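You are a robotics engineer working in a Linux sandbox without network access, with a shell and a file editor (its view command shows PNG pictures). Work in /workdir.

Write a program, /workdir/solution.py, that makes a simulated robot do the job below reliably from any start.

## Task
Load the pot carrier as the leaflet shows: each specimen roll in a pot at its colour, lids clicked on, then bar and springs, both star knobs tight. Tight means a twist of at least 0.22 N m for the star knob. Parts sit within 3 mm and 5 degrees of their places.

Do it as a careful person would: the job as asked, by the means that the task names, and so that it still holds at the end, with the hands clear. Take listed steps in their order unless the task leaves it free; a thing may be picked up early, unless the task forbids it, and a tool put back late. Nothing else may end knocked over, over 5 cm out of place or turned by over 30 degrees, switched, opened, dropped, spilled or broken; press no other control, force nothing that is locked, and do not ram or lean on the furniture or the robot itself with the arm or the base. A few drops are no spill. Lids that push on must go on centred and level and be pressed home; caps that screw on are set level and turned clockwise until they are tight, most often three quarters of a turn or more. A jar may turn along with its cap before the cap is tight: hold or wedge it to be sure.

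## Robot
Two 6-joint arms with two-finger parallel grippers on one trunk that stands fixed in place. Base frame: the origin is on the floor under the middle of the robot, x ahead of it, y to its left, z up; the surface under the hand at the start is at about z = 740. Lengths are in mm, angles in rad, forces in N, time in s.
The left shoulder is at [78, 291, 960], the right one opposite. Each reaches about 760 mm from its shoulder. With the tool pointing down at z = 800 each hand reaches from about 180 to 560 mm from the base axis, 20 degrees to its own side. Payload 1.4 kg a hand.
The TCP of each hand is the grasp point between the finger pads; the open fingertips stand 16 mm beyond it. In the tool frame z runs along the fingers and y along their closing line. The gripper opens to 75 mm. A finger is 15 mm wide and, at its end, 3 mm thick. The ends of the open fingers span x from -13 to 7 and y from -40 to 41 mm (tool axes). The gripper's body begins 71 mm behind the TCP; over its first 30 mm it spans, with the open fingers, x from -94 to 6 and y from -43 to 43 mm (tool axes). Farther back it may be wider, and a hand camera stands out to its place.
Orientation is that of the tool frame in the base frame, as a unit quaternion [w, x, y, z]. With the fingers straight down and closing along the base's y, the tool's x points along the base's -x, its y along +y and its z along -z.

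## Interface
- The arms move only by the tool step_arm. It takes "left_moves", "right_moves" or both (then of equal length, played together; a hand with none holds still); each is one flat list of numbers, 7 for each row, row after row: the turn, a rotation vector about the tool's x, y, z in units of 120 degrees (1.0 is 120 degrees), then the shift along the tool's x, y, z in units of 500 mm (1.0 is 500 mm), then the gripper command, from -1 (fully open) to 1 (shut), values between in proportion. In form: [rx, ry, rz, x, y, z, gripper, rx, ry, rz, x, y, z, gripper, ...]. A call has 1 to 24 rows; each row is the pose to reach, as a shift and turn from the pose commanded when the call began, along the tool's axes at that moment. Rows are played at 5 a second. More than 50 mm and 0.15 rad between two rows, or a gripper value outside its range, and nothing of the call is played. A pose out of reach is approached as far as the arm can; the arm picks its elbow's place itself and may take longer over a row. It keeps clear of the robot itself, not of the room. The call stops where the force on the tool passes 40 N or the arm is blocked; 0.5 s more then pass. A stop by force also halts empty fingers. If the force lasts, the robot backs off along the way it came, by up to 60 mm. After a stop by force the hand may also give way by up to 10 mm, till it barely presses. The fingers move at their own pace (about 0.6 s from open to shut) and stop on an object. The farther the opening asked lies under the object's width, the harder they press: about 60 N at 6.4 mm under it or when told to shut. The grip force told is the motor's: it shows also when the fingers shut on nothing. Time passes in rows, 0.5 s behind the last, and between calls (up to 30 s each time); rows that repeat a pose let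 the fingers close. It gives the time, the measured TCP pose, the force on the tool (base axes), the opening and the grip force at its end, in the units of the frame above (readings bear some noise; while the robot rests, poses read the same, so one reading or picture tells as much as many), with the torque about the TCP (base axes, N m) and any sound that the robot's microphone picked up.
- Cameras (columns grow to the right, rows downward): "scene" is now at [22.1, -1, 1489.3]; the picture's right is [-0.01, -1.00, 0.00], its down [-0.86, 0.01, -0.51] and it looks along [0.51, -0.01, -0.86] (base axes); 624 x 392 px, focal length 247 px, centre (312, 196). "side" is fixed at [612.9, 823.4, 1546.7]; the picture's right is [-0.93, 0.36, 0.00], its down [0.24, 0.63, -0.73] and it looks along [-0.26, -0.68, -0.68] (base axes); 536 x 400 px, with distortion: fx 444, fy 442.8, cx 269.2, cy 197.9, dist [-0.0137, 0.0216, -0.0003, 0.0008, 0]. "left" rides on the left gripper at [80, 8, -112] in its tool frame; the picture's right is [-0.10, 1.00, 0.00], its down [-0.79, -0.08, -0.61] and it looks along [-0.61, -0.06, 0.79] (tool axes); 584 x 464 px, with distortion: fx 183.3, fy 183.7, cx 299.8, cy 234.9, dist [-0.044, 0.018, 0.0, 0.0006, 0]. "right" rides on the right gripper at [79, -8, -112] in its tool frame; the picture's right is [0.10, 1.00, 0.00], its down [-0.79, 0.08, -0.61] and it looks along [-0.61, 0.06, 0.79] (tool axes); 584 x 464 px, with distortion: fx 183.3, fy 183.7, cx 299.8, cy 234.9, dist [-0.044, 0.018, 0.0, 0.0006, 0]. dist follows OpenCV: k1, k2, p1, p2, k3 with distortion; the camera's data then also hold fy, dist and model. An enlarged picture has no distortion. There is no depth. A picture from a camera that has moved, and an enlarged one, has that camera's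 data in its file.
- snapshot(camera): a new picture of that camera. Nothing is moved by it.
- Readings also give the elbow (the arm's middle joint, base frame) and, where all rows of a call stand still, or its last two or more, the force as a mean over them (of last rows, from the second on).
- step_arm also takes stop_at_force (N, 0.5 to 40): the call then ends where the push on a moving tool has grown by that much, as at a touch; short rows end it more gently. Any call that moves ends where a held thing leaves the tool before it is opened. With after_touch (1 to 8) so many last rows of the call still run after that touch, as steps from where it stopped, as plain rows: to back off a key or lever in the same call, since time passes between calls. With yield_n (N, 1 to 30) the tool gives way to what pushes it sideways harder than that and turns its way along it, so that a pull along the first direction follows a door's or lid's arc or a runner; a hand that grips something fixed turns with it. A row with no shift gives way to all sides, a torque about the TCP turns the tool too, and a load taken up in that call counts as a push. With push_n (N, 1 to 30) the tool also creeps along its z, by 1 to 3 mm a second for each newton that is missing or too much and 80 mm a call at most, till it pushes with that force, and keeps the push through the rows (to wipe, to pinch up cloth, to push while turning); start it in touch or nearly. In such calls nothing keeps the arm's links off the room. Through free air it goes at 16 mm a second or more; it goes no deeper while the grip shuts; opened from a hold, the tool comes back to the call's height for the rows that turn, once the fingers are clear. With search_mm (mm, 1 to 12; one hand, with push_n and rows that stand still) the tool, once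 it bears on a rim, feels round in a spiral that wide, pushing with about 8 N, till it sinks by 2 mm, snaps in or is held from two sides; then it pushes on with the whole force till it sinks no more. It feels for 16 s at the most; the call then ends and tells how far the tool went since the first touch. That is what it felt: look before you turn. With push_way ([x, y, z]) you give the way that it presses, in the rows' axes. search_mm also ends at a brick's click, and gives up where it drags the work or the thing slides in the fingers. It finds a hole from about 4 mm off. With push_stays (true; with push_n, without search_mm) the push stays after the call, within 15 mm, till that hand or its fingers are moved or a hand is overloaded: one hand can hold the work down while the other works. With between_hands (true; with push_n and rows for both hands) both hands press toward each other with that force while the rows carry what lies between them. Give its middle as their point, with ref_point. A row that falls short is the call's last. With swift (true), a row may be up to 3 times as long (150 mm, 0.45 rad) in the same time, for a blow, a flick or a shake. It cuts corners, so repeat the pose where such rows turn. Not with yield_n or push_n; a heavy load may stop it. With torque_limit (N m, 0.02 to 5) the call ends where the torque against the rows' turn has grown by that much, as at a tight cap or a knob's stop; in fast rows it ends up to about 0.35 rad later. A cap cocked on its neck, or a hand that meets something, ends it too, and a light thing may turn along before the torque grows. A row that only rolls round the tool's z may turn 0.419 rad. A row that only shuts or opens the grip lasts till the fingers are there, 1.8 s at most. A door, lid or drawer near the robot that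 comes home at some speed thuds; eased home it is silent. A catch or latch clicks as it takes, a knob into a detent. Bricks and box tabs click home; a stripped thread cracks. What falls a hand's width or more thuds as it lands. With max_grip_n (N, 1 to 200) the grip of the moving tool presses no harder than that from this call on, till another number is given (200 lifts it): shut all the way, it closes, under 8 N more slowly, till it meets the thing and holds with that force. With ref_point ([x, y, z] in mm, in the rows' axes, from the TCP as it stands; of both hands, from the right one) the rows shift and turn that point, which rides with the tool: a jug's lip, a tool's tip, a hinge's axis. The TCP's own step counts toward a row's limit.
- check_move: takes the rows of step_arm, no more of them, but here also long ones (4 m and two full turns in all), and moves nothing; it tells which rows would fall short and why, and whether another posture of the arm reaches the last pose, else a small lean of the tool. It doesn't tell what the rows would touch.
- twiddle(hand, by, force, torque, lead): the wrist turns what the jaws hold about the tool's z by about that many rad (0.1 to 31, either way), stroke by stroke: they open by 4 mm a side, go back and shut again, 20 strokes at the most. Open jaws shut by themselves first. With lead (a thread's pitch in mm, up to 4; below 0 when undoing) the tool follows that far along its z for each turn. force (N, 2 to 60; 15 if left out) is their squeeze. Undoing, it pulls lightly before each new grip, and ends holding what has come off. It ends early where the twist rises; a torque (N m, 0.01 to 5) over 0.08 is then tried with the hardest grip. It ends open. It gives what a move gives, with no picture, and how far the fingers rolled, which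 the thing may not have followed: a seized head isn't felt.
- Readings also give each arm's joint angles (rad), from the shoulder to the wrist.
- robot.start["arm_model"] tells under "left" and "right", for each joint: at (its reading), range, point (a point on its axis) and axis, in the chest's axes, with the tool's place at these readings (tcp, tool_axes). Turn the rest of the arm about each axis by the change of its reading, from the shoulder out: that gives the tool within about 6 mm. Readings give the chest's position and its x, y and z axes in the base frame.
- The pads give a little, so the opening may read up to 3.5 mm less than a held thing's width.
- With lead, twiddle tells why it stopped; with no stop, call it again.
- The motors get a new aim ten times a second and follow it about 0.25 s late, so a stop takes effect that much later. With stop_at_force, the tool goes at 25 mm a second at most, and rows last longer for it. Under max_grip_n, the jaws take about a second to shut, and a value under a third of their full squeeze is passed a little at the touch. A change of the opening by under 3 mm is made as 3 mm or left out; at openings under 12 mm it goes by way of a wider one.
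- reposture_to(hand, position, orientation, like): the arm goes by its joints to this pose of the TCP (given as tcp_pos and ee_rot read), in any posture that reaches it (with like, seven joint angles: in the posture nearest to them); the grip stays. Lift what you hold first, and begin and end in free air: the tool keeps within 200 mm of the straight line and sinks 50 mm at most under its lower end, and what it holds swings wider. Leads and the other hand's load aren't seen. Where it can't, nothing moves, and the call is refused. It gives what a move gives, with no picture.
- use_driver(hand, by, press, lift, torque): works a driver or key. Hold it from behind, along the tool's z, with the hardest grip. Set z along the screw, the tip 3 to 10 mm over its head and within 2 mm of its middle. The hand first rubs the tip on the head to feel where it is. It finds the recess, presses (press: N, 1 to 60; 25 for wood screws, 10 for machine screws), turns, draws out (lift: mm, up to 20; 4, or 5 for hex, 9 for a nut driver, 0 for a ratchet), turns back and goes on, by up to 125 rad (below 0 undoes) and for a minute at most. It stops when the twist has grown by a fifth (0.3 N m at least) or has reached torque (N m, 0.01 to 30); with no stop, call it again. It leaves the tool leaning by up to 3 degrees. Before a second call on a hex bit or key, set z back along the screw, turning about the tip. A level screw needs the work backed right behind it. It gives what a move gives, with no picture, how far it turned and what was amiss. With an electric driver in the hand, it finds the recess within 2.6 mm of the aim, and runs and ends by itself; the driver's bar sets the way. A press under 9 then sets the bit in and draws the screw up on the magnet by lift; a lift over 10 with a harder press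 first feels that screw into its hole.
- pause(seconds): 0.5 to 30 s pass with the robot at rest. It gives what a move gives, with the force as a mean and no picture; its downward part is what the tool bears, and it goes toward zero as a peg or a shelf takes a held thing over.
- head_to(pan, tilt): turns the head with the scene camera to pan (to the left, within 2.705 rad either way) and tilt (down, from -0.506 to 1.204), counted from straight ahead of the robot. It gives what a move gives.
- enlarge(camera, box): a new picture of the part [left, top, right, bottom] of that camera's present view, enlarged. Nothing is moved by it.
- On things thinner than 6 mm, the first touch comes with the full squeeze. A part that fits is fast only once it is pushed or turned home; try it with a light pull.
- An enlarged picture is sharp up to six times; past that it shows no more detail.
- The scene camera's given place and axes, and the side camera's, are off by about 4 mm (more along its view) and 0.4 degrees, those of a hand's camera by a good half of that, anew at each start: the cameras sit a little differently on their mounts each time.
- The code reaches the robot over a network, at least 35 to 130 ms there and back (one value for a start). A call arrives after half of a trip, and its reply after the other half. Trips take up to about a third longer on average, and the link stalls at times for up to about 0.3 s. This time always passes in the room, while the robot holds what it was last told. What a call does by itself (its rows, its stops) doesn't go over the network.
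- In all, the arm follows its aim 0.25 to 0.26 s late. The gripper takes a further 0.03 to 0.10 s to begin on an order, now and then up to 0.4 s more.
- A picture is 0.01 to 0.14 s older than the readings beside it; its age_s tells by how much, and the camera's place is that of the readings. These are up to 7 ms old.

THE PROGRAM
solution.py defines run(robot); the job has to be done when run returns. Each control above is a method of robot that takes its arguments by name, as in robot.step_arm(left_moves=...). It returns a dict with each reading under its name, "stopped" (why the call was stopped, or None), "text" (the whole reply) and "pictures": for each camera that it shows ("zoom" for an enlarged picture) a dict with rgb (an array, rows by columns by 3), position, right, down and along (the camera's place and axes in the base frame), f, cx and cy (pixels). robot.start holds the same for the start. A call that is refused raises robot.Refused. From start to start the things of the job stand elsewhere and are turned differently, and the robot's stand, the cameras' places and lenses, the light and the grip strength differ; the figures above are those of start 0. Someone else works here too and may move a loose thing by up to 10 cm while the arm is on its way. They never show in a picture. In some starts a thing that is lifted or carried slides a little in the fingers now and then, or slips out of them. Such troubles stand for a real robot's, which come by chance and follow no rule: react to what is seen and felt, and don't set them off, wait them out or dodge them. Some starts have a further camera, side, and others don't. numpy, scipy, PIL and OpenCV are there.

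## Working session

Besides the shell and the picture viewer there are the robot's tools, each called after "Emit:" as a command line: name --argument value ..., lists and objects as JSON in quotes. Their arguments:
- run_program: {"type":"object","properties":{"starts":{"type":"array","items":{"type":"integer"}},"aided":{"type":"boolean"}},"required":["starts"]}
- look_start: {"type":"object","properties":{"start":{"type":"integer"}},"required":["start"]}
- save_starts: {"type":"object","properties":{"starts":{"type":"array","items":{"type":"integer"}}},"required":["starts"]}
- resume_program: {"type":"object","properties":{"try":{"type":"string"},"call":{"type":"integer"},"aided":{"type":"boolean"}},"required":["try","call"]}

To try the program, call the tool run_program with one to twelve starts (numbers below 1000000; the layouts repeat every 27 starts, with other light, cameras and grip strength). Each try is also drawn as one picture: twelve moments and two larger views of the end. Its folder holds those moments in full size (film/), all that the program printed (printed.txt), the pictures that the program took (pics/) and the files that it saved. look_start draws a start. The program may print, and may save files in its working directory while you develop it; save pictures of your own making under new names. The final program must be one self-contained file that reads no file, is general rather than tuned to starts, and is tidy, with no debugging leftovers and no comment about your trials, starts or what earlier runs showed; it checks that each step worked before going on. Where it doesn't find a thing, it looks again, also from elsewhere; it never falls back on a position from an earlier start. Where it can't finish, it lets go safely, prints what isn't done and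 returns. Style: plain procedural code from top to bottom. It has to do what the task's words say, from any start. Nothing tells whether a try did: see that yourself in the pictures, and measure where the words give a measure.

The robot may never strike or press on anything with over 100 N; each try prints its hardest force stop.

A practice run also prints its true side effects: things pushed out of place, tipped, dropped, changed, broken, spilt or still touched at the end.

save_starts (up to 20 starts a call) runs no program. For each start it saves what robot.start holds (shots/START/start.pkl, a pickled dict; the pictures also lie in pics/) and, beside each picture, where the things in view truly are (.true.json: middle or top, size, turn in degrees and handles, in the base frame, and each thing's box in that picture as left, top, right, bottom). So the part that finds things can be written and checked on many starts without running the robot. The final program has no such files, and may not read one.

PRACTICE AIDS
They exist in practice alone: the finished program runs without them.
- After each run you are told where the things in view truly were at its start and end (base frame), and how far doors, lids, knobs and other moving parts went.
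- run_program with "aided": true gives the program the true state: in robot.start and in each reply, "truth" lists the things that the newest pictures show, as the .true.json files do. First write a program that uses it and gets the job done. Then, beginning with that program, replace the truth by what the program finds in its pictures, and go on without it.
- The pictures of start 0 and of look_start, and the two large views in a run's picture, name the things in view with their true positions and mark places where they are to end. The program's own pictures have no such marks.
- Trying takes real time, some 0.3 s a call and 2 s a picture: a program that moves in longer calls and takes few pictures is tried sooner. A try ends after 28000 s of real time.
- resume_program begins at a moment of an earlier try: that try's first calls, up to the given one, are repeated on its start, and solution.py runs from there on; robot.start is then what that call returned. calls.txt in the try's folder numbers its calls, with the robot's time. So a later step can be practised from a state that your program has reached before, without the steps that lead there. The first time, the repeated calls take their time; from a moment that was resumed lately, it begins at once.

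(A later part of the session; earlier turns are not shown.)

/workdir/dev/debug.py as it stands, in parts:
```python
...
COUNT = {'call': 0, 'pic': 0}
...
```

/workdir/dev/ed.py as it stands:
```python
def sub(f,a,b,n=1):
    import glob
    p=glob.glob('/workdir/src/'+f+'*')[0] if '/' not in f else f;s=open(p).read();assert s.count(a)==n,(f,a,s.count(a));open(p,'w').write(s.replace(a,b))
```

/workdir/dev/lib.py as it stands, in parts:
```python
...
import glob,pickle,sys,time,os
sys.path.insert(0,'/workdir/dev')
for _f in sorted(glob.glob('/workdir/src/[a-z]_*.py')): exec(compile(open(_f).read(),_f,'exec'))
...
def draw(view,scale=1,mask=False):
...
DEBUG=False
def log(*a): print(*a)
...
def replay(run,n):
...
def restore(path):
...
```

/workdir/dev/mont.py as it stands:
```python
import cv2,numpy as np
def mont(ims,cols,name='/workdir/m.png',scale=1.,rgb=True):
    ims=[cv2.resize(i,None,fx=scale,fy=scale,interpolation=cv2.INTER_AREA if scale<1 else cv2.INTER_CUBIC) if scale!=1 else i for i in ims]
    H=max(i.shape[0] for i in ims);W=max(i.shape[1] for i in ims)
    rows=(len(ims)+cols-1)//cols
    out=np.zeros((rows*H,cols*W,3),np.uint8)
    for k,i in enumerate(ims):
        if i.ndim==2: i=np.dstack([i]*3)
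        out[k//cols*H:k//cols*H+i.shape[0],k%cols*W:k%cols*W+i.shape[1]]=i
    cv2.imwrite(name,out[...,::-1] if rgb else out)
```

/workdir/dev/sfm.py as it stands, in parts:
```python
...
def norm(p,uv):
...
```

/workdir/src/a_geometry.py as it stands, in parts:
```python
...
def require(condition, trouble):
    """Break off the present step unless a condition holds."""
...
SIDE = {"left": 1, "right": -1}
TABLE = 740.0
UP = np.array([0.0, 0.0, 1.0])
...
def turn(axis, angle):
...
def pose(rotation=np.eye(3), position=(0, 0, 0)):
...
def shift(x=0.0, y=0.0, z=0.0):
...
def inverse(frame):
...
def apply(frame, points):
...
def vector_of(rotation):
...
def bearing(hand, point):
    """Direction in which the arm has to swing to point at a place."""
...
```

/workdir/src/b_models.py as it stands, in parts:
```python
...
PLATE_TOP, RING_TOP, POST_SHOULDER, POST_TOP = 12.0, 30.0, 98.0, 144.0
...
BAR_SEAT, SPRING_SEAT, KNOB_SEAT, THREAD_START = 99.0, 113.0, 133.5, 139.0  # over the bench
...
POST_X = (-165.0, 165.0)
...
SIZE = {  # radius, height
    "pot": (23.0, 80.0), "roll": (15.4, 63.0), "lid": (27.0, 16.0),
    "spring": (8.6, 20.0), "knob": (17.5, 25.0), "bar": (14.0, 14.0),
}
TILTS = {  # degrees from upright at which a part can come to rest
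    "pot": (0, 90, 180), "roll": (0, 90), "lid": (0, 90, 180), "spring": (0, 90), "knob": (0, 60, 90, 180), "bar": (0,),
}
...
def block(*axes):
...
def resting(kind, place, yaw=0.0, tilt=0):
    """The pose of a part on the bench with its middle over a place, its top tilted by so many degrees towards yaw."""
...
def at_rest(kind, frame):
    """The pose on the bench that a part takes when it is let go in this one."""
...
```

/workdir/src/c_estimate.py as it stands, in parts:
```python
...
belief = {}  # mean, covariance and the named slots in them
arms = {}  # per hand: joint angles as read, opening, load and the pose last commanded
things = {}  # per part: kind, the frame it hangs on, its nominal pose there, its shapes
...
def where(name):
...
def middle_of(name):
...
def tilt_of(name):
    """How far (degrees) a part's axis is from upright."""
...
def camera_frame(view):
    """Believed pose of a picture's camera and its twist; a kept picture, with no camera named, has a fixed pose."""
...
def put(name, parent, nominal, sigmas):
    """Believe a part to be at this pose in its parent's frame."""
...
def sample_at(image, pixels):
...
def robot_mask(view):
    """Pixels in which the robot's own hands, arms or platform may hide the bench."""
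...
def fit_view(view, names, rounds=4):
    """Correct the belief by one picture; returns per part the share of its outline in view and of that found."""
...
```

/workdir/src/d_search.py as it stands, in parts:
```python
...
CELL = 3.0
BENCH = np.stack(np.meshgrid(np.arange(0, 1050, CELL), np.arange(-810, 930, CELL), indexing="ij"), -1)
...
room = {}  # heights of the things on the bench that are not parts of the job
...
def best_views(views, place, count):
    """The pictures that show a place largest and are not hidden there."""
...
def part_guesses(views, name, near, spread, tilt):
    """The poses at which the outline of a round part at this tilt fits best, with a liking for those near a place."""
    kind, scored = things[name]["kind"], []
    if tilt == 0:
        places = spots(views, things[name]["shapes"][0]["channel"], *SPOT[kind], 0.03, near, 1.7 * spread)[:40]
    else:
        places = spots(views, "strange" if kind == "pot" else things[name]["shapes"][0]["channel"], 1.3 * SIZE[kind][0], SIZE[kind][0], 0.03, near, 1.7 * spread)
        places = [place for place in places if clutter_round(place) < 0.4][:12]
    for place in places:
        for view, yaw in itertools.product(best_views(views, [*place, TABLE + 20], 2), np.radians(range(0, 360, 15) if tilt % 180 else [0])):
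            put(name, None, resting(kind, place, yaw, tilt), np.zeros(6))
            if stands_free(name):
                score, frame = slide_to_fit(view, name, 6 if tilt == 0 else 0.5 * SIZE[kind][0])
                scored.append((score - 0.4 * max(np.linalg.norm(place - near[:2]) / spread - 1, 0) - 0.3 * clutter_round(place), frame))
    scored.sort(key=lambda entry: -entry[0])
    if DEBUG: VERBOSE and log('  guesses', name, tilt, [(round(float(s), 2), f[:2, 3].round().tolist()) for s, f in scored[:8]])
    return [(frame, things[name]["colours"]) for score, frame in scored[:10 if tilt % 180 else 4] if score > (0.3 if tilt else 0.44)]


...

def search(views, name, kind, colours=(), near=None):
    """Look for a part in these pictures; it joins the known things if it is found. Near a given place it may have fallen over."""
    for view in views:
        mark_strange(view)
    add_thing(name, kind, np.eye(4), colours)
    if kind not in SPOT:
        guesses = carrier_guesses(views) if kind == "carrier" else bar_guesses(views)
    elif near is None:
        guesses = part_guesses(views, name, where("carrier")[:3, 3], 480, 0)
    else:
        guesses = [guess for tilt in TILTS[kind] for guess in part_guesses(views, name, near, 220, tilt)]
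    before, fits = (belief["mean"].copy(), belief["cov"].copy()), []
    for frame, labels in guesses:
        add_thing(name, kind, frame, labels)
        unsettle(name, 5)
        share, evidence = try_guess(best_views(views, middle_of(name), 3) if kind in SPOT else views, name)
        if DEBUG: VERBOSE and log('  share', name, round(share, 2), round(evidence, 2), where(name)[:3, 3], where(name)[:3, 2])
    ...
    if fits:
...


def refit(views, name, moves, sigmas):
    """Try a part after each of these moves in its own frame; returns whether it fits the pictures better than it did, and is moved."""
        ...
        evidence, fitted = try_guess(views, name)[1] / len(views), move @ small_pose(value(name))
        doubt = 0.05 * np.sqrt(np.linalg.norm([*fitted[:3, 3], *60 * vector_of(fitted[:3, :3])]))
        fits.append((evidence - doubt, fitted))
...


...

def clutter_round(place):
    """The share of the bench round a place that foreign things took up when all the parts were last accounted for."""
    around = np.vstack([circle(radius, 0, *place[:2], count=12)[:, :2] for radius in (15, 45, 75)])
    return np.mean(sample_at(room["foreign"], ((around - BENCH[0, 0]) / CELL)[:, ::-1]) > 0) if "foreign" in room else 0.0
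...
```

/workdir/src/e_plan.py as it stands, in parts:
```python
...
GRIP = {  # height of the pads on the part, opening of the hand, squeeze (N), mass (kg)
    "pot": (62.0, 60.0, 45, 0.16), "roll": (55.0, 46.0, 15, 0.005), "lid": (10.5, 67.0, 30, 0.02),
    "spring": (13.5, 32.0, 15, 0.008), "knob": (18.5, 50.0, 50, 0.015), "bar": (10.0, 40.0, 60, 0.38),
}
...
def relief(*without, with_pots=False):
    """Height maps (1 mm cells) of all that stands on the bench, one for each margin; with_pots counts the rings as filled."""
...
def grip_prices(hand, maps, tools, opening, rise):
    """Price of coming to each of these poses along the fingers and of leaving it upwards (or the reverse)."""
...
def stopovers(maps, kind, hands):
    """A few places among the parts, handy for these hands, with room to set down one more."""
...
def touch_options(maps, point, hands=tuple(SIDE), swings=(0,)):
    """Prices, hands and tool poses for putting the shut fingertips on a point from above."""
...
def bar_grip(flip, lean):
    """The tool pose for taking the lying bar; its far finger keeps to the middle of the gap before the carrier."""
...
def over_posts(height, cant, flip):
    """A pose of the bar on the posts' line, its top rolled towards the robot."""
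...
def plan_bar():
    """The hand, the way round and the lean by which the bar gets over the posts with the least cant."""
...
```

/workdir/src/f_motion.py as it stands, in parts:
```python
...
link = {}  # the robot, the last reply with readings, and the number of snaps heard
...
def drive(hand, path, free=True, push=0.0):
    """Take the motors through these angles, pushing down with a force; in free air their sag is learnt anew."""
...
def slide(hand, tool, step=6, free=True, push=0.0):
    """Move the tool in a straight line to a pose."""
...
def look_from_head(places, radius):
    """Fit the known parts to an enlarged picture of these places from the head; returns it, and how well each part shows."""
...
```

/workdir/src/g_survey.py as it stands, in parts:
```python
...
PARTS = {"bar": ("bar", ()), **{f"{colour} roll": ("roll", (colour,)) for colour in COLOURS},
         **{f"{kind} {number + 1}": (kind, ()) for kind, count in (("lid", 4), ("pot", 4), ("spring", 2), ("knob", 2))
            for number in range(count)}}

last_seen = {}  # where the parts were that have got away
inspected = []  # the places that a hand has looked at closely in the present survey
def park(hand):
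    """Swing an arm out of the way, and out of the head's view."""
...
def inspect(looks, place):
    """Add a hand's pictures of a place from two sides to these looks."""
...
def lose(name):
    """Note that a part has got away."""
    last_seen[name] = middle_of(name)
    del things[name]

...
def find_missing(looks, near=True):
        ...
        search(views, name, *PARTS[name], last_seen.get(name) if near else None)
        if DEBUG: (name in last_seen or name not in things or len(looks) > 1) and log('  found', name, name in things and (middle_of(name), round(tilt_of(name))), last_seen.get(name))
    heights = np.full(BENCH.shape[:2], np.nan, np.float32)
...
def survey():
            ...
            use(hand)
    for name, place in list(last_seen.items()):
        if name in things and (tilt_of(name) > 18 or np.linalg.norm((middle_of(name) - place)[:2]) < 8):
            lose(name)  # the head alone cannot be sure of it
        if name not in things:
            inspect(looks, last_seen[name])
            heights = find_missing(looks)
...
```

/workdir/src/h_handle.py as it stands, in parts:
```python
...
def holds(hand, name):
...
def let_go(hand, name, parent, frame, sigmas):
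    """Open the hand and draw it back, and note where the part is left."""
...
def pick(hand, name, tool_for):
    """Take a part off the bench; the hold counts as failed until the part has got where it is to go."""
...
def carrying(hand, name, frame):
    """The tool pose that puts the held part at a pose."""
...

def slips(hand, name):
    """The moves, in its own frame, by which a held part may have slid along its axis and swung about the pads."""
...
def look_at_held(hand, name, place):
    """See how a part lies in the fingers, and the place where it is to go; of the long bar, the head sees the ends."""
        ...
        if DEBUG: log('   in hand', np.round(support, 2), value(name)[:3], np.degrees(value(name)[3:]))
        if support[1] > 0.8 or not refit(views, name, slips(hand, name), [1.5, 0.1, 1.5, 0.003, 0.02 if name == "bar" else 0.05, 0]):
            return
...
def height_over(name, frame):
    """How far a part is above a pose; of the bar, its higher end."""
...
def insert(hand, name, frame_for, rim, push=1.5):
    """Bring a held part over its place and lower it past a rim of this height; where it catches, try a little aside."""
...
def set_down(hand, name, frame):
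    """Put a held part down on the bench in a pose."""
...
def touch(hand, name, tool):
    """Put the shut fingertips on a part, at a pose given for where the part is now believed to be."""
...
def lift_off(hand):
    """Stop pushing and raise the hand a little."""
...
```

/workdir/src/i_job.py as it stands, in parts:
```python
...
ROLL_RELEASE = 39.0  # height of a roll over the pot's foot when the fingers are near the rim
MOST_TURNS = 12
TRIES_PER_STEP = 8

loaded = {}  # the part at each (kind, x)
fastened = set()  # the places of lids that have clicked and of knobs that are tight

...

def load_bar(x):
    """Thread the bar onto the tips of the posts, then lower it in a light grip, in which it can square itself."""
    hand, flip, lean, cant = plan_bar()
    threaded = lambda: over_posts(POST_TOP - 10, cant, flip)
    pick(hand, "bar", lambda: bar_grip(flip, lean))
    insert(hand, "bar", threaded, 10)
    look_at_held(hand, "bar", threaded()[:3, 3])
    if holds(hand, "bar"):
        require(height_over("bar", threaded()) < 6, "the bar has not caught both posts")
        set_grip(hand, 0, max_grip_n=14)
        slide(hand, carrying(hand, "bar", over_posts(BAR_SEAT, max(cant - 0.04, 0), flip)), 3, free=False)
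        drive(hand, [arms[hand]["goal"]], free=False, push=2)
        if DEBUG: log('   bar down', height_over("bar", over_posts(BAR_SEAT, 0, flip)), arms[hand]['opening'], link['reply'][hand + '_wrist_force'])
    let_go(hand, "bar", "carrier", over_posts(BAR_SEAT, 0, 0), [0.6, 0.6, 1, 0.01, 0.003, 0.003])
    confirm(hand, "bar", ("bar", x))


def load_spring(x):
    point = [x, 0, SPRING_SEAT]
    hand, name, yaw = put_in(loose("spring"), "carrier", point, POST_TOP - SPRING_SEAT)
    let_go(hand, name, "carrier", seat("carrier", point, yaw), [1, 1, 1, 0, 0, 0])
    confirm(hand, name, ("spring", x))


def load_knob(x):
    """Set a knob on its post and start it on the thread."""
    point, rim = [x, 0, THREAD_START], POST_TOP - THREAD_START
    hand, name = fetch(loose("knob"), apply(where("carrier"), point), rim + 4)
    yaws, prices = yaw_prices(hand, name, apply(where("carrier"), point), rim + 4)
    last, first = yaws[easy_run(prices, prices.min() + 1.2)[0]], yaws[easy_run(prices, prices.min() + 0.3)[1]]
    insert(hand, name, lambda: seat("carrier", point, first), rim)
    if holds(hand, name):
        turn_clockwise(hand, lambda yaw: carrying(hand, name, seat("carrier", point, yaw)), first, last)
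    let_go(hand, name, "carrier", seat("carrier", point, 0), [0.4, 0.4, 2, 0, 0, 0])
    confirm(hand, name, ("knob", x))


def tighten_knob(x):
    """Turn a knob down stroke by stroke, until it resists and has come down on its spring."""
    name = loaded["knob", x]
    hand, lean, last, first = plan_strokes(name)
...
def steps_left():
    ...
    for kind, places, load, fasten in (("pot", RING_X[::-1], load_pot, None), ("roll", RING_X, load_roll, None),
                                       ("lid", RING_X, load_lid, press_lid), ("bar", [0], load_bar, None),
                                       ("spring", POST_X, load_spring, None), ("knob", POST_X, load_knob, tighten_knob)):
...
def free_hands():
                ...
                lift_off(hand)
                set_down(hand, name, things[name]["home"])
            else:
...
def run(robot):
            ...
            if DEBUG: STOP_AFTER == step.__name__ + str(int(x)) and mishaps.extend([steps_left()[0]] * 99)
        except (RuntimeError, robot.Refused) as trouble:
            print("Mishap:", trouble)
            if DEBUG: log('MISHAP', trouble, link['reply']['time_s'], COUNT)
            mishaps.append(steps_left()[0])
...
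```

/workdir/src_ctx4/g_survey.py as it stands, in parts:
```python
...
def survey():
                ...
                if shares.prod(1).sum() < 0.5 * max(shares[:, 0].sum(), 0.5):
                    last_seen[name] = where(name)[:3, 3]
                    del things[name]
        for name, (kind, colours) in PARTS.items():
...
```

View /workdir/m.png

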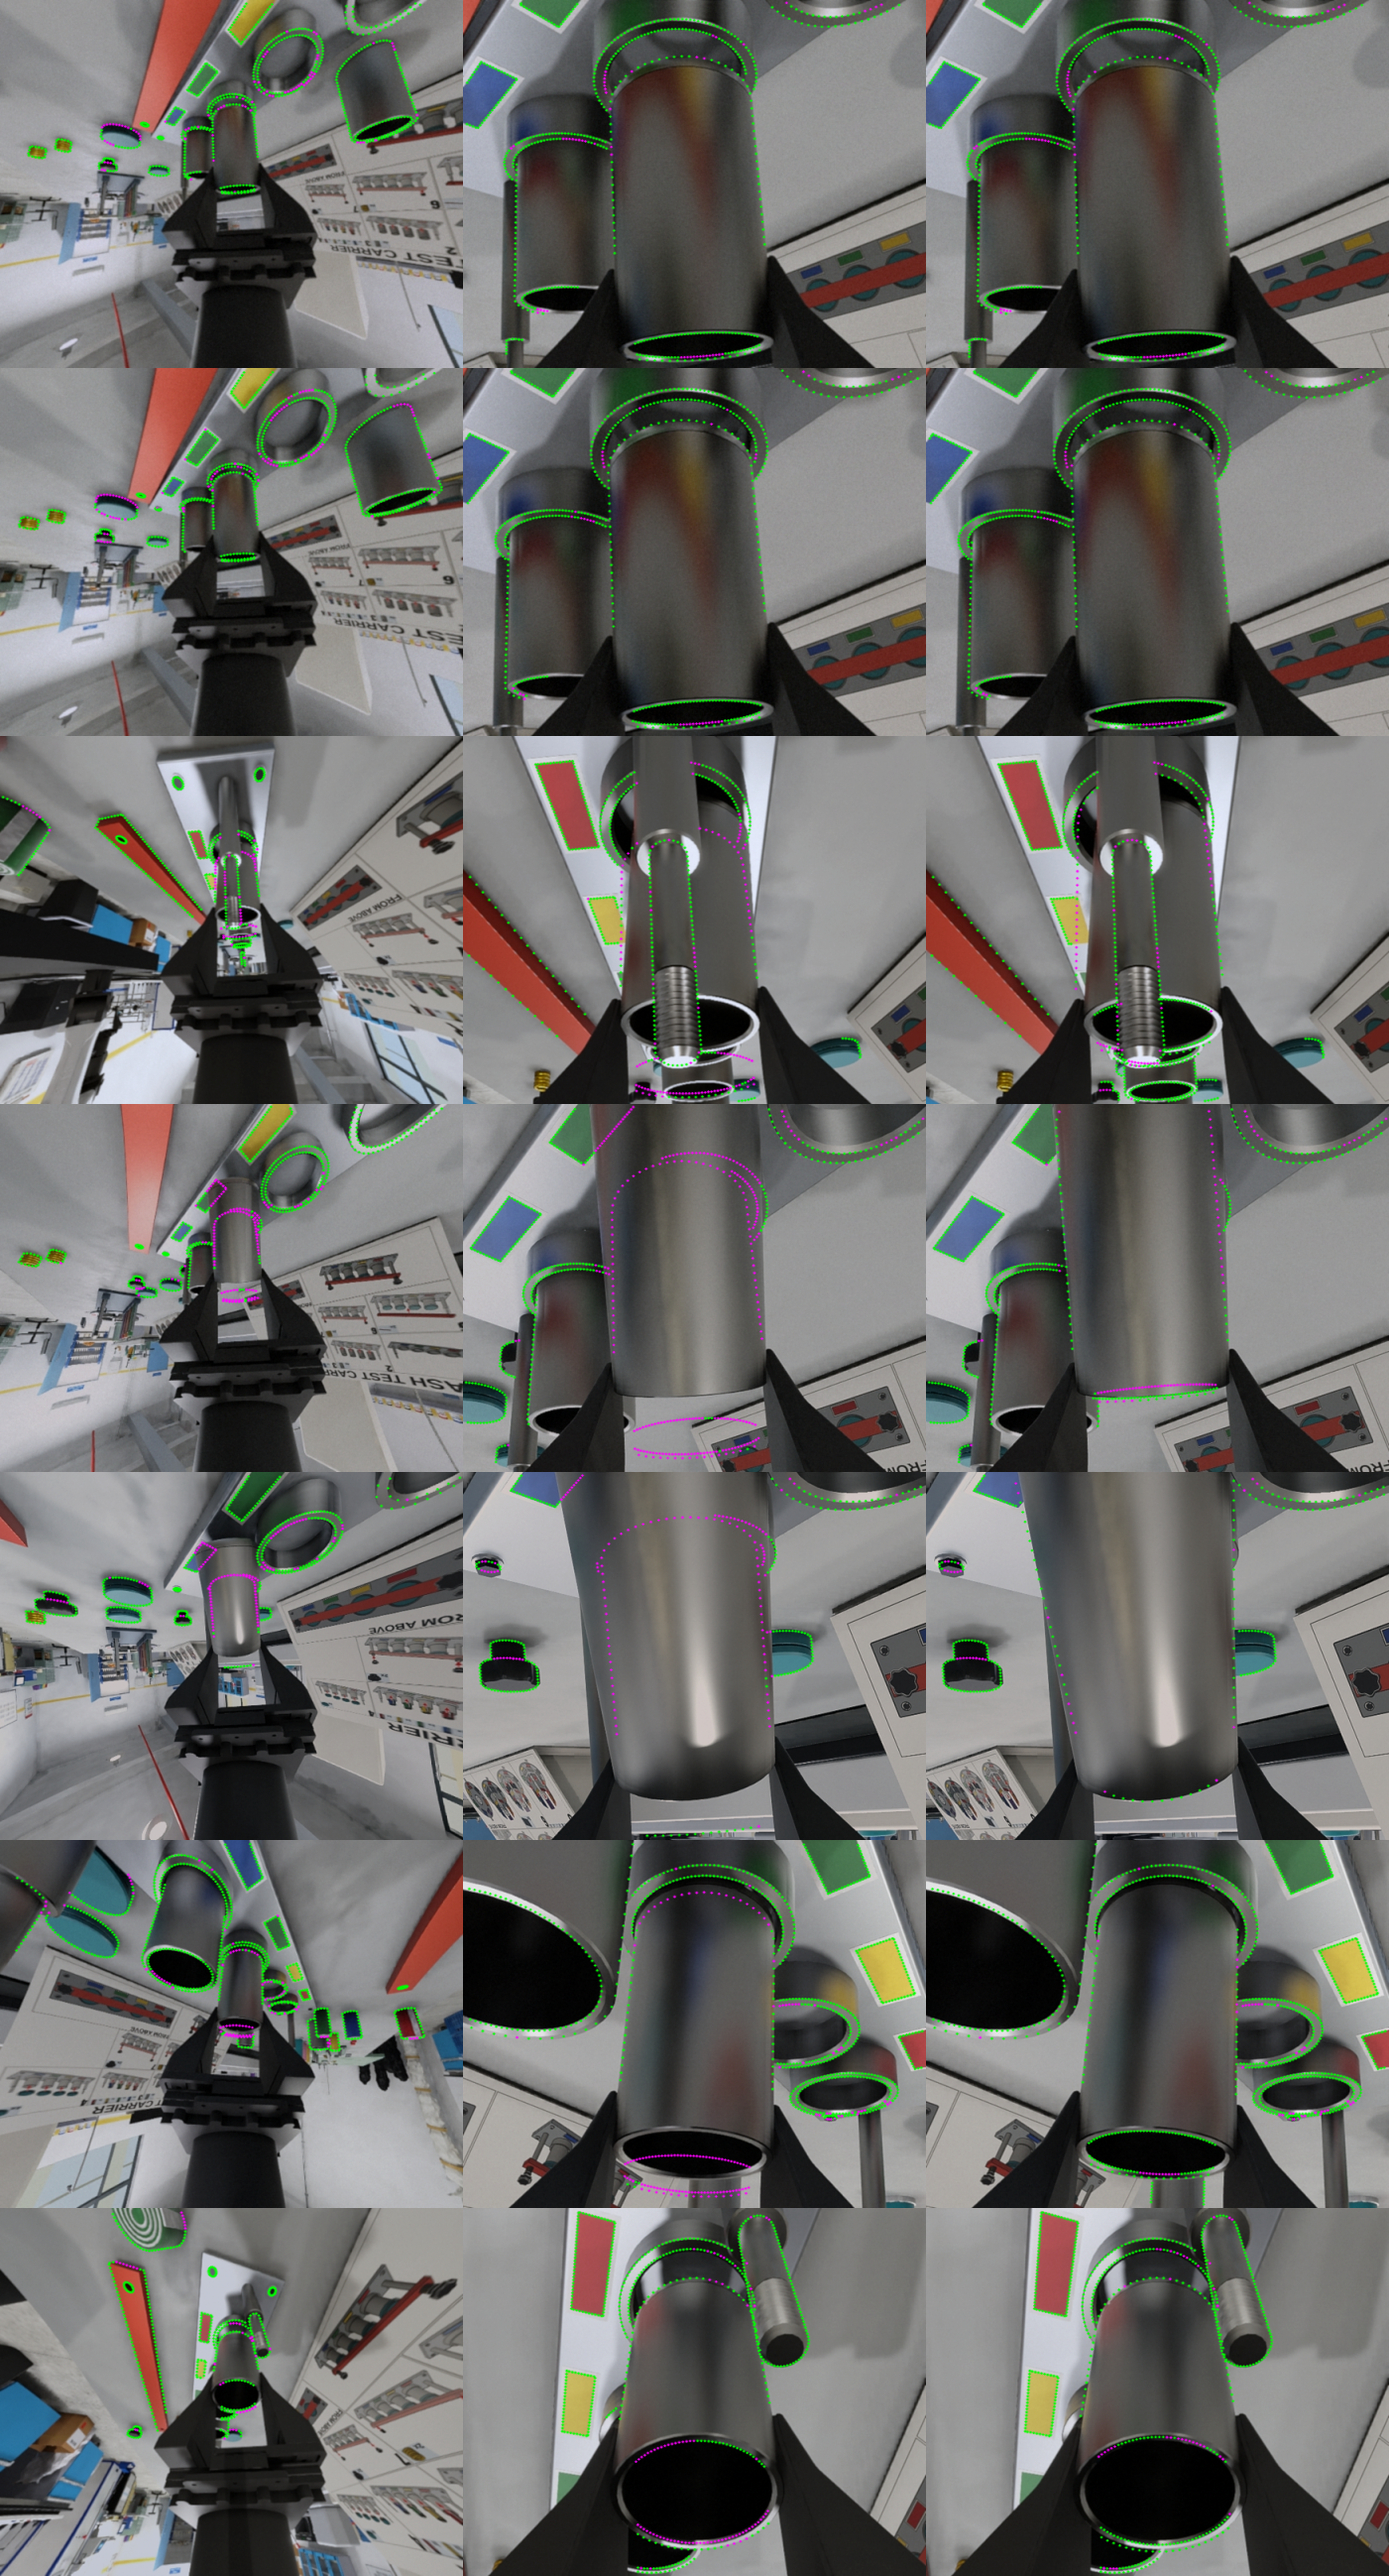

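```bash
cd /workdir && cat > /tmp/e3.py <<'EOF'
exec(open('dev/ed.py').read())
sub('d_search','''doubt = 0.05 * np.sqrt(np.linalg.norm([*fitted[:3, 3], *60 * vector_of(fitted[:3, :3])]))''','''doubt = 0.22 * np.tanh(np.linalg.norm([*fitted[:3, 3], *60 * vector_of(fitted[:3, :3])]) / 10)''')
sub('h_handle','[1.5, 0.1, 1.5, 0.003, 0.02','[1.0, 0.1, 1.5, 0.003, 0.02')

s=open('src/i_job.py').read()
a=s.index('def load_bar(');b=s.index('def load_spring')
s=s[:a]+'''def load_bar(x):
    """Thread the bar onto the tips of the posts, and lower it unless it has to be held at too great a cant."""
    hand, flip, lean, cant = plan_bar()
    threaded = lambda: over_posts(POST_TOP - 10, cant, flip)
    pick(hand, "bar", lambda: bar_grip(flip, lean))
    insert(hand, "bar", threaded, 10)
    look_at_held(hand, "bar", threaded()[:3, 3])
    if holds(hand, "bar"):
        require(height_over("bar", threaded()) < 6, "the bar has not caught both posts")
        if cant < 0.09:
            slide(hand, carrying(hand, "bar", over_posts(BAR_SEAT + 1, cant / 2, flip)), 3, free=False)
        if DEBUG: log('   bar down', height_over("bar", over_posts(BAR_SEAT, 0, flip)), arms[hand]['opening'], link['reply'][hand + '_wrist_force'])
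    let_go(hand, "bar", "carrier", over_posts(BAR_SEAT, 0, 0), BAR_PLAY)
    find_bar_ends()
    loaded["bar", x] = "bar"


def find_bar_ends():
    """See from the head how high the two ends of the bar hang over their seats; a bar that is not on its posts is loose again."""
    for hand in SIDE:
        park(hand)
    moves = [pose(turn(1, (left - right) / np.ptp(POST_X)), (left + right) / 2 * UP) for left, right, _ in block(*[range(0, 46, 9)] * 2, [0])]
    put("bar", "carrier", over_posts(BAR_SEAT, 0, 0, None), BAR_PLAY)
    view, support = look_from_head([middle_of("bar")], 190)
    if support["bar"][1] < 0.85 and refit([view], "bar", moves, BAR_PLAY):
        support = look_from_head([middle_of("bar")], 190)[1]
    heights = apply(where("bar"), block(POST_X, [0], [0]))[:, 2] - TABLE - BAR_SEAT
    if DEBUG: log('placed bar', np.round(support['bar'], 2), heights, link['reply']['time_s'])
    if support["bar"][1] < 0.6 or heights.max() > POST_TOP - BAR_SEAT - 3:
        put("bar", None, where("bar"), [4, 4, 8, 0.1, 0.05, 0.03])
        loaded.pop(("bar", 0), None)
        raise RuntimeError("the bar is not on its posts")
    if heights.max() < 7:
        fastened.add(("bar", 0))
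    return heights


def press_bar(x):
    """Push a bar that has wedged on the posts down at its higher end."""
    left, right = np.maximum(find_bar_ends(), 0.1)
    if ("bar", x) not in fastened:
        options = touch_options(relief("bar"), apply(where("bar"), [125 * (right - left) / (right + left), 0, SIZE["bar"][1]]))
        require(options, "the bar is out of reach")
        _, hand, tool = min(options, key=lambda option: option[0])
        touch(hand, "bar", tool)
        drive(hand, [arms[hand]["goal"]], free=False, push=6)
        lift_off(hand)
        require(find_bar_ends().max() < 7, "the bar does not come down")


'''+s[b:]
s=s.replace('over_posts(BAR_SEAT, 0, 0, None)','inverse(where("carrier")) @ over_posts(BAR_SEAT, 0, 0)').replace('inverse(where("carrier")) @ over_posts(BAR_SEAT, 0, 0)','shift(z=BAR_SEAT)')
open('src/i_job.py','w').write(s)
sub('i_job','("bar", [0], load_bar, None)','("bar", [0], load_bar, press_bar)')
sub('i_job','MOST_TURNS = 12\n','BAR_PLAY = [0.6, 0.6, 2, 0.01, 0.012, 0.003]\nMOST_TURNS = 12\n')
sub('i_job','# the places of lids that have clicked and of knobs that are tight','# the places of lids that have clicked, of the bar once it is down, and of knobs that are tight')
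sub('i_job','''                set_down(hand, name, things[name]["home"])''','''                set_down(hand, name, plan_return(hand, name))''')
sub('i_job','''        except (RuntimeError, robot.Refused) as trouble:
            print("Mishap:", trouble)
            if DEBUG: log('MISHAP', trouble, link['reply']['time_s'], COUNT)''','''        except Exception as trouble:
            print("Mishap:", trouble)
            if DEBUG: log('MISHAP', trouble, link['reply']['time_s'], COUNT, '' if type(trouble) is RuntimeError else 'CRASH ' + traceback.format_exc())''')
sub('i_job','''    except (RuntimeError, robot.Refused) as trouble:
        print("Could not''','''    except Exception as trouble:
        print("Could not''')
sub('h_handle','''def slips(hand, name):''','''def plan_return(hand, name):
    """A pose on the bench to leave a held part in: where it was taken, or elsewhere if it lies too differently in the fingers now."""
    kind, maps, frames = things[name]["kind"], relief(), [things[name]["home"]]
    if kind != "bar":
        frames += [resting(kind, place, bearing(hand, place) + yaw, tilt) for place in stopovers(maps, kind, [hand])
                   for yaw in np.radians(range(0, 360, 30)) for tilt in (0, 90)]
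    prices = grip_prices(hand, maps, [carrying(hand, name, frame) for frame in frames], GRIP[kind][1], 12)
    prices[1:] += [2 + 6 * (frame[2, 2] < 0.9) + np.linalg.norm(frame[:2, 3] - where(name)[:2, 3]) / 200 for frame in frames[1:]]
    return frames[prices.argmin()]


def slips(hand, name):''')
EOF
python3 /tmp/e3.py; python3 dev/lint.py | tail; sed -n '193,212p' runs/027_start144/log.txt | cut -c1-150 | grep -n "look\|head"; python3 - <<'EOF'
import sys;sys.path.insert(0,'/workdir/dev')
from lib import *
for n in range(164,177):
    v=replay('027_start144',n);print(n,v['camera'],v['focal'][0].round(),'pot 3' in things)
EOF
```

```text
undefined set()
unused {'restore', 'copy', 'run'}
twice set()
3:   look 158 {'blue roll': (1.0, 0.04), 'pot 3': (0.85, 0.02)}
5:   look 160 {'blue roll': (1.0, 0.04), 'pot 3': (0.9, 0.02)}
7:   look 162 {'blue roll': (1.0, 0.05), 'pot 3': (0.92, 0.03)}
11:   look 164 {'pot 3': (0.88, 0.01)}
164 left 343.0 True
165 scene 260.0 False
166 scene 814.0 False
167 scene 813.0 False
168 scene 814.0 False
169 scene 813.0 False
170 scene 814.0 False
171 scene 813.0 False
172 left 183.0 False
173 left 520.0 False
174 left 183.0 False
175 left 550.0 False
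176 left 183.0 True
```

```bash
cd /workdir && cat > /tmp/e4.py <<'EOF'
exec(open('dev/ed.py').read())
s=open('src/i_job.py').read()
a=s.index('    find_bar_ends()\n    loaded');b=s.index('def load_spring')
s=s[:a]+'''    loaded["bar", x] = "bar"


def bar_heights(x):
    """How high the head sees the two ends of the bar over their seats; a bar that is not on its posts is loose again."""
    for hand in SIDE:
        park(hand)
    put("bar", "carrier", shift(z=BAR_SEAT), BAR_PLAY)
    view, support = look_from_head([middle_of("bar")], 190)
    moves = [pose(turn(1, (left - right) / np.ptp(POST_X)), (left + right) / 2 * UP) for left, right in block(*[range(0, 46, 9)] * 2)]
    if support["bar"][1] < 0.85 and refit([view], "bar", moves, BAR_PLAY):
        support = look_from_head([middle_of("bar")], 190)[1]
    heights = apply(where("bar"), block(POST_X, [0], [0]))[:, 2] - TABLE - BAR_SEAT
    if DEBUG: log('placed bar', np.round(support['bar'], 2), heights, link['reply']['time_s'])
    if support["bar"][1] < 0.6 or heights.max() > POST_TOP - BAR_SEAT - 3:
        put(loaded.pop(("bar", x)), None, where("bar"), [4, 4, 8, 0.1, 0.05, 0.03])
        raise RuntimeError("the bar is not on its posts")
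    return np.maximum(heights, 0.1)


def seat_bar(x):
    """See that the bar is down; where it has wedged on the posts, push on its higher half."""
    left, right = bar_heights(x)
    if max(left, right) > 7:
        points = apply(where("bar"), block(np.array([125, 85]) * (right - left) / (right + left), [0], [SIZE["bar"][1]]))
        options = [option for point in points for option in touch_options(relief("bar"), point)]
        require(options, "the bar is out of reach")
        _, hand, tool = min(options, key=lambda option: option[0])
        touch(hand, "bar", tool)
        drive(hand, [arms[hand]["goal"]], free=False, push=7)
        lift_off(hand)
        require(bar_heights(x).max() < 7, "the bar does not come down")
    fastened.add(("bar", x))


'''+s[b:]
s=s.replace('load_bar, press_bar','load_bar, seat_bar')
open('src/i_job.py','w').write(s)
EOF
python3 /tmp/e4.py; ls runs/027_start144/cp_* | head -3; cat > dev/t17.py <<'EOF'
from lib import *
import lib
run='027_start144'
restore(glob.glob(f'/workdir/runs/{run}/cp_load_pot108.pkl')[0])
sv=[replay(run,n) for n in range(165,172)]
for v in sv: robot_mask(v)
hv=[]
for n in (172,174):
    z=replay(run,n+1);w=replay(run,n)
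    for v in (w,z): fit_view(v,list(things))
    for v in (w,z): v.update(mask=robot_mask(v),pose=camera_frame(v)[0],camera=None)
    hv+=[w,z]
lib.DEBUG=lib.VERBOSE=True
print(search(sv+hv,'pot 3','pot',(),np.array([461,385,763.])),middle_of('pot 3'),clutter_round(middle_of('pot 3')))
ims=[]
for v in best_views(sv+hv,[461,385,763.],3)+best_views(sv+hv,[596,522,763.],3): fit_view(v,['pot 3']);ims.append(cv2.resize(draw(v),(467,371)))
cv2.imwrite('/workdir/m.png',np.vstack([np.hstack(ims[i:i+3]) for i in range(0,len(ims),3)])[...,::-1])
print(sample_at(room['foreign'],((np.array([[461,385],[596,522],[581,522.]])-BENCH[0,0])/CELL)[:,::-1]))
EOF
cd dev; python3 t17.py | cut -c1-220
```

```text
runs/027_start144/cp_load_bar0.pkl
runs/027_start144/cp_load_knob-165.pkl
runs/027_start144/cp_load_knob165.pkl
  guesses pot 3 0 [(0.55, [780.0, 294.0]), (0.4, [309.0, 152.0]), (0.25, [534.0, 224.0]), (0.23, [677.0, 100.0]), (0.21, [332.0, 243.0]), (0.19, [205.0, 154.0]), (0.17, [205.0, 257.0]), (0.16, [420.0, 429.0])]
  guesses pot 3 90 [(0.52, [383.0, 215.0]), (0.41, [394.0, 218.0]), (0.36, [405.0, 228.0]), (0.36, [419.0, 389.0]), (0.33, [168.0, 301.0]), (0.32, [215.0, 286.0]), (0.32, [168.0, 309.0]), (0.29, [172.0, 295.0])]
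  guesses pot 3 180 [(0.21, [215.0, 322.0]), (0.16, [202.0, 333.0]), (0.16, [433.0, 378.0]), (0.13, [344.0, 490.0]), (0.08, [440.0, 375.0]), (0.07, [602.0, 207.0]), (0.04, [359.0, 224.0]), (0.04, [497.0, 128.0])]
  share pot 3 0.2 -1.37 [780.44 293.01 740.  ] [0. 0. 1.]
  share pot 3 0.04 -0.84 [388.19 212.33 763.  ] [-0.35  0.94  0.  ]
  share pot 3 0.1 -0.68 [395.61 215.92 763.  ] [-0.48  0.88  0.  ]
  share pot 3 0.06 -0.93 [405.48 226.2  763.  ] [-0.67  0.74  0.  ]
  share pot 3 0.97 1.71 [421.59 377.96 763.  ] [0.98 0.19 0.  ]
  share pot 3 0.16 -0.57 [167.29 298.32 763.  ] [0.96 0.29 0.  ]
  share pot 3 0.0 -0.72 [220.33 290.16 763.  ] [0.04 1.   0.  ]
  share pot 3 0.17 -0.53 [165.79 301.16 763.  ] [0.99 0.11 0.  ]
True [460.89 385.39 763.  ] 0.0
[ 0. 30. 40.]
```

View /workdir/m.png

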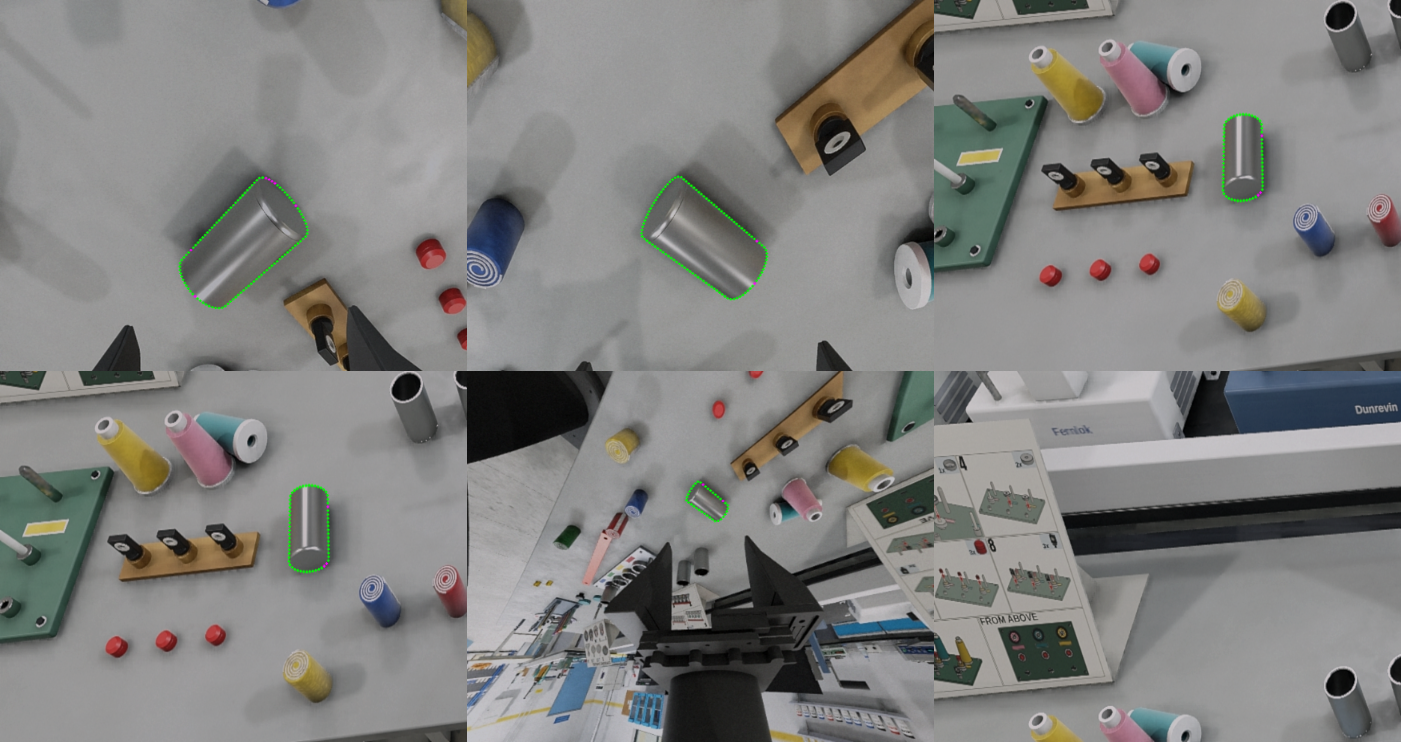

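```bash
cd /workdir && sed -n '36,62p' runs/027_start144/log.txt | cut -c1-210; python3 - <<'EOF'
import sys;sys.path.insert(0,'/workdir/dev')
from lib import *
ims=[]
for n in (10,):
    ims.append(cv2.resize(draw(replay('027_start144',n)),(624,392)))
c=cv2.imread('/workdir/runs/027_start144/c014.png')[...,::-1]
ims.append(cv2.resize(c[60:,20:],(624,392),interpolation=cv2.INTER_NEAREST))
for n in (53,57):
    ims.append(cv2.resize(draw(replay('027_start144',n)),(624,392)))
cv2.imwrite('/workdir/m.png',np.vstack([np.hstack(ims[i:i+2]) for i in range(0,len(ims),2)])[...,::-1])
EOF
```

```text
   look 52 {'pot 2': (1.0, 1.0), 'knob 1': (1.0, 0.56)}
placed pot 2 True [-0.03  0.1   0.  ] [0. 0. 0.] 167.3
checkpoint load_pot108 167.3 cpu 18 rss 261
fetch pot 3 [449.88 373.71 780.  ] 0 0.61 left [ 0. 35.] False
   way 0.5 [[477.0, -138.0, 846.0], [477.0, -138.0, 882.0], [420.0, 367.0, 883.0], [420.0, 367.0, 865.0]]
   look 54 {'pot 3': (1.0, 0.99)}
   head 56 {}
   look 58 {'pot 3': (1.0, 0.99)}
   settle 0 1.42
   look 60 {'pot 3': (1.0, 0.77)}
   settle 1 0.85
   call 115 t 187.8 left 6 {'max_grip_n': 45} F [-0.6, -0.1, -0.1] M [0.02, -0.01, 0.02] w 45.6 50.1 None []
   yaw 0 0.0
   low way [84, 84, 84, 84, 84, 84, 84, 88, 96, 96, 96, 98, 98, 98, 103, 114, 114, 116, 116]
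   look 62 {'carrier': (0.9, 0.83), 'pot 3': (0.86, 0.05)}
   in hand 0.5 False [0. 0. 0.] [0. 0. 0.]
   look 64 {'carrier': (0.9, 0.83), 'pot 3': (0.85, 0.09)}
   in hand 4 False [0. 0. 0.] [0. 0. 0.]
   look 66 {'carrier': (0.9, 0.83), 'pot 3': (0.83, 0.09)}
   in hand 8 False [-0.95  0.12 -0.8 ] [-0.05 -0.91  0.  ]
   settle 6 0.82
   look 68 {'carrier': (0.69, 0.88), 'pot 3': (0.68, 0.0)}
   in hand 0.5 False [ 2.46 -0.01 -4.24] [ -0.01 -15.98   0.  ]
   look 70 {'carrier': (0.69, 0.87), 'pot 3': (0.75, 0.28)}
   in hand 4 False [ 1.88  0.02 -7.77] [ -0.05 -18.38   0.  ]
   look 72 {'carrier': (0.69, 0.87), 'pot 3': (0.77, 0.22)}
   in hand 8 False [ 0.99  0.22 -5.39] [ -0.15 -22.51   0.  ]
```

View /workdir/m.png

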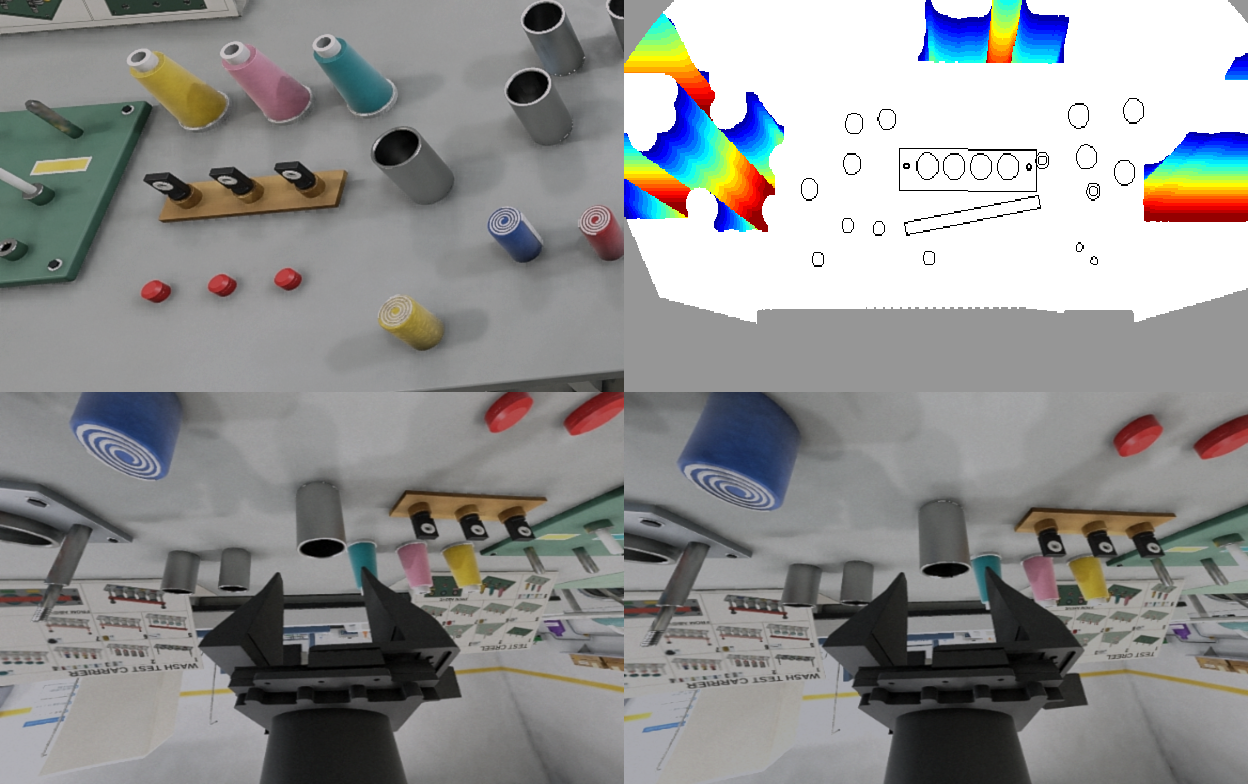

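```bash
cd /workdir && cat > /tmp/e5.py <<'EOF'
exec(open('dev/ed.py').read())
sub('d_search','''def search(views, name, kind, colours=(), near=None):
    """Look for a part in these pictures; it joins the known things if it is found. Near a given place it may have fallen over."""''','''def search(views, name, kind, colours=(), last=None):
    """Look for a part in these pictures; it joins the known things if it is found. Near its last pose it may have fallen over."""''')
sub('d_search','''    elif near is None:
        guesses = part_guesses(views, name, where("carrier")[:3, 3], 480, 0)
    else:
        guesses = [guess for tilt in TILTS[kind] for guess in part_guesses(views, name, near, 220, tilt)]
''','''    elif last is None:
        guesses = part_guesses(views, name, where("carrier")[:3, 3], 480, 0)
    else:
        guesses = [(at_rest(kind, last), colours)]
        guesses += [guess for tilt in TILTS[kind] for guess in part_guesses(views, name, last[:3, 3], 220, tilt)]
''')
sub('d_search','''            if near is None:
                return True
            fits.append((evidence + 0.2 * (frame[2, 2] > 0.9), things[name], belief["mean"], belief["cov"]))
''','''            if last is None:
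                return True
            doubt = clutter_round(middle_of(name), (5, 12)) + np.linalg.norm((frame - last)[:2, 3]) / 500 + 0.2 * (frame[2, 2] < 0.9)
            fits.append((evidence - doubt, things[name], belief["mean"], belief["cov"]))
''')
sub('d_search','''def clutter_round(place):''','''def clutter_round(place, radii=(15, 45, 75)):''')
sub('d_search','''for radius in (15, 45, 75)])''','''for radius in radii])''')
sub('d_search','''if clutter_round(place) < 0.4][:12]''','''if clutter_round(place) < 0.4 and clutter_round(place, (5, 12)) < 0.9][:12]''')
sub('g_survey','''last_seen = {}  # where the parts were that have got away''','''last_seen = {}  # the last poses of the parts that have got away''')
sub('g_survey','''    last_seen[name] = middle_of(name)
''','''    last_seen[name] = where(name)
''')
sub('g_survey','''round(tilt_of(name))), last_seen.get(name))''','''round(tilt_of(name))), last_seen.get(name, np.eye(4))[:3, 3])''')
sub('g_survey','''    for name, place in list(last_seen.items()):
        if name in things and (tilt_of(name) > 18 or np.linalg.norm((middle_of(name) - place)[:2]) < 8):''','''    for name, last in list(last_seen.items()):
        if name in things and (tilt_of(name) > 18 or np.linalg.norm((where(name) - last)[:2, 3]) < 8):''')
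sub('g_survey','''            inspect(looks, last_seen[name])''','''            inspect(looks, apply(last_seen[name], [0, 0, SIZE[PARTS[name][0]][1] / 2]))''')
EOF
python3 /tmp/e5.py; grep -n "last_seen" src/*.py | cut -c1-140; sed -i "s/np.array(\[461,385,763.\]))/resting('pot',[464,378],0,0))/" dev/t17.py; cd dev; python3 t17.py | tail -4 | cut -c1-200; cd ..; python3 dev/lint.py; ls dev/*.py | tr '\n' ' '; grep -l "def sabotage" -r dev /tmp/*.py 2>/dev/null
```

```text
src/g_survey.py:10:last_seen = {}  # the last poses of the parts that have got away
src/g_survey.py:105:    last_seen[name] = where(name)
src/g_survey.py:137:        search(views, name, *PARTS[name], last_seen.get(name) if near else None)
src/g_survey.py:138:        if DEBUG: (name in last_seen or name not in things or len(looks) > 1) and log('  found', name, name in things an
src/g_survey.py:183:    for name, last in list(last_seen.items()):
src/g_survey.py:187:            inspect(looks, apply(last_seen[name], [0, 0, SIZE[PARTS[name][0]][1] / 2]))
src/g_survey.py:189:    if missing() and last_seen:
src/g_survey.py:202:    last_seen.clear()
src/i_job.py:276:    for memory in (room, failed_holds, last_seen, loaded, fastened):
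  share pot 3 0.0 -0.72 [220.33 290.16 763.  ] [0.04 1.   0.  ]
  share pot 3 0.17 -0.53 [165.79 301.16 763.  ] [0.99 0.11 0.  ]
True [460.89 385.39 763.  ] 0.0
[ 0. 30. 40.]
undefined set()
unused {'copy', 'restore', 'run'}
twice set()
dev/ba2.py dev/barr.py dev/cand.py dev/cars.py dev/clut.py dev/debug.py dev/det.py dev/det2.py dev/ed.py dev/exp1.py dev/exp2.py dev/exp3.py dev/exp4.py dev/exp5.py dev/exp6.py dev/exp7.py dev/exp8.py dev/exp9.py dev/exp_base.py dev/feat.py dev/fing.py dev/fitk.py dev/fitk2.py dev/fitk3.py dev/fitk4.py dev/fitk5.py dev/fv.py dev/geo0.py dev/geo1.py dev/geo2.py dev/gview.py dev/gview2.py dev/hub.py dev/jfit.py dev/jfit2.py dev/jfit3.py dev/jfit4.py dev/jt.py dev/k0.py dev/kin.py dev/knoblog.py dev/lay2.py dev/lib.py dev/lidstat.py dev/lint.py dev/lying.py dev/mont.py dev/plan2.py dev/plantest.py dev/poses.py dev/runstat.py dev/rv.py dev/selfc.py dev/selfc2.py dev/selfc3.py dev/sfm.py dev/t1.py dev/t10.py dev/t11.py dev/t12.py dev/t13.py dev/t14.py dev/t15.py dev/t16.py dev/t17.py dev/t2.py dev/t3.py dev/t4.py dev/t5.py dev/t6.py dev/t7.py dev/t8.py dev/t9.py dev/v1.py dev/v2.py dev/v3.py dev/v4.py dev/debug.py
```

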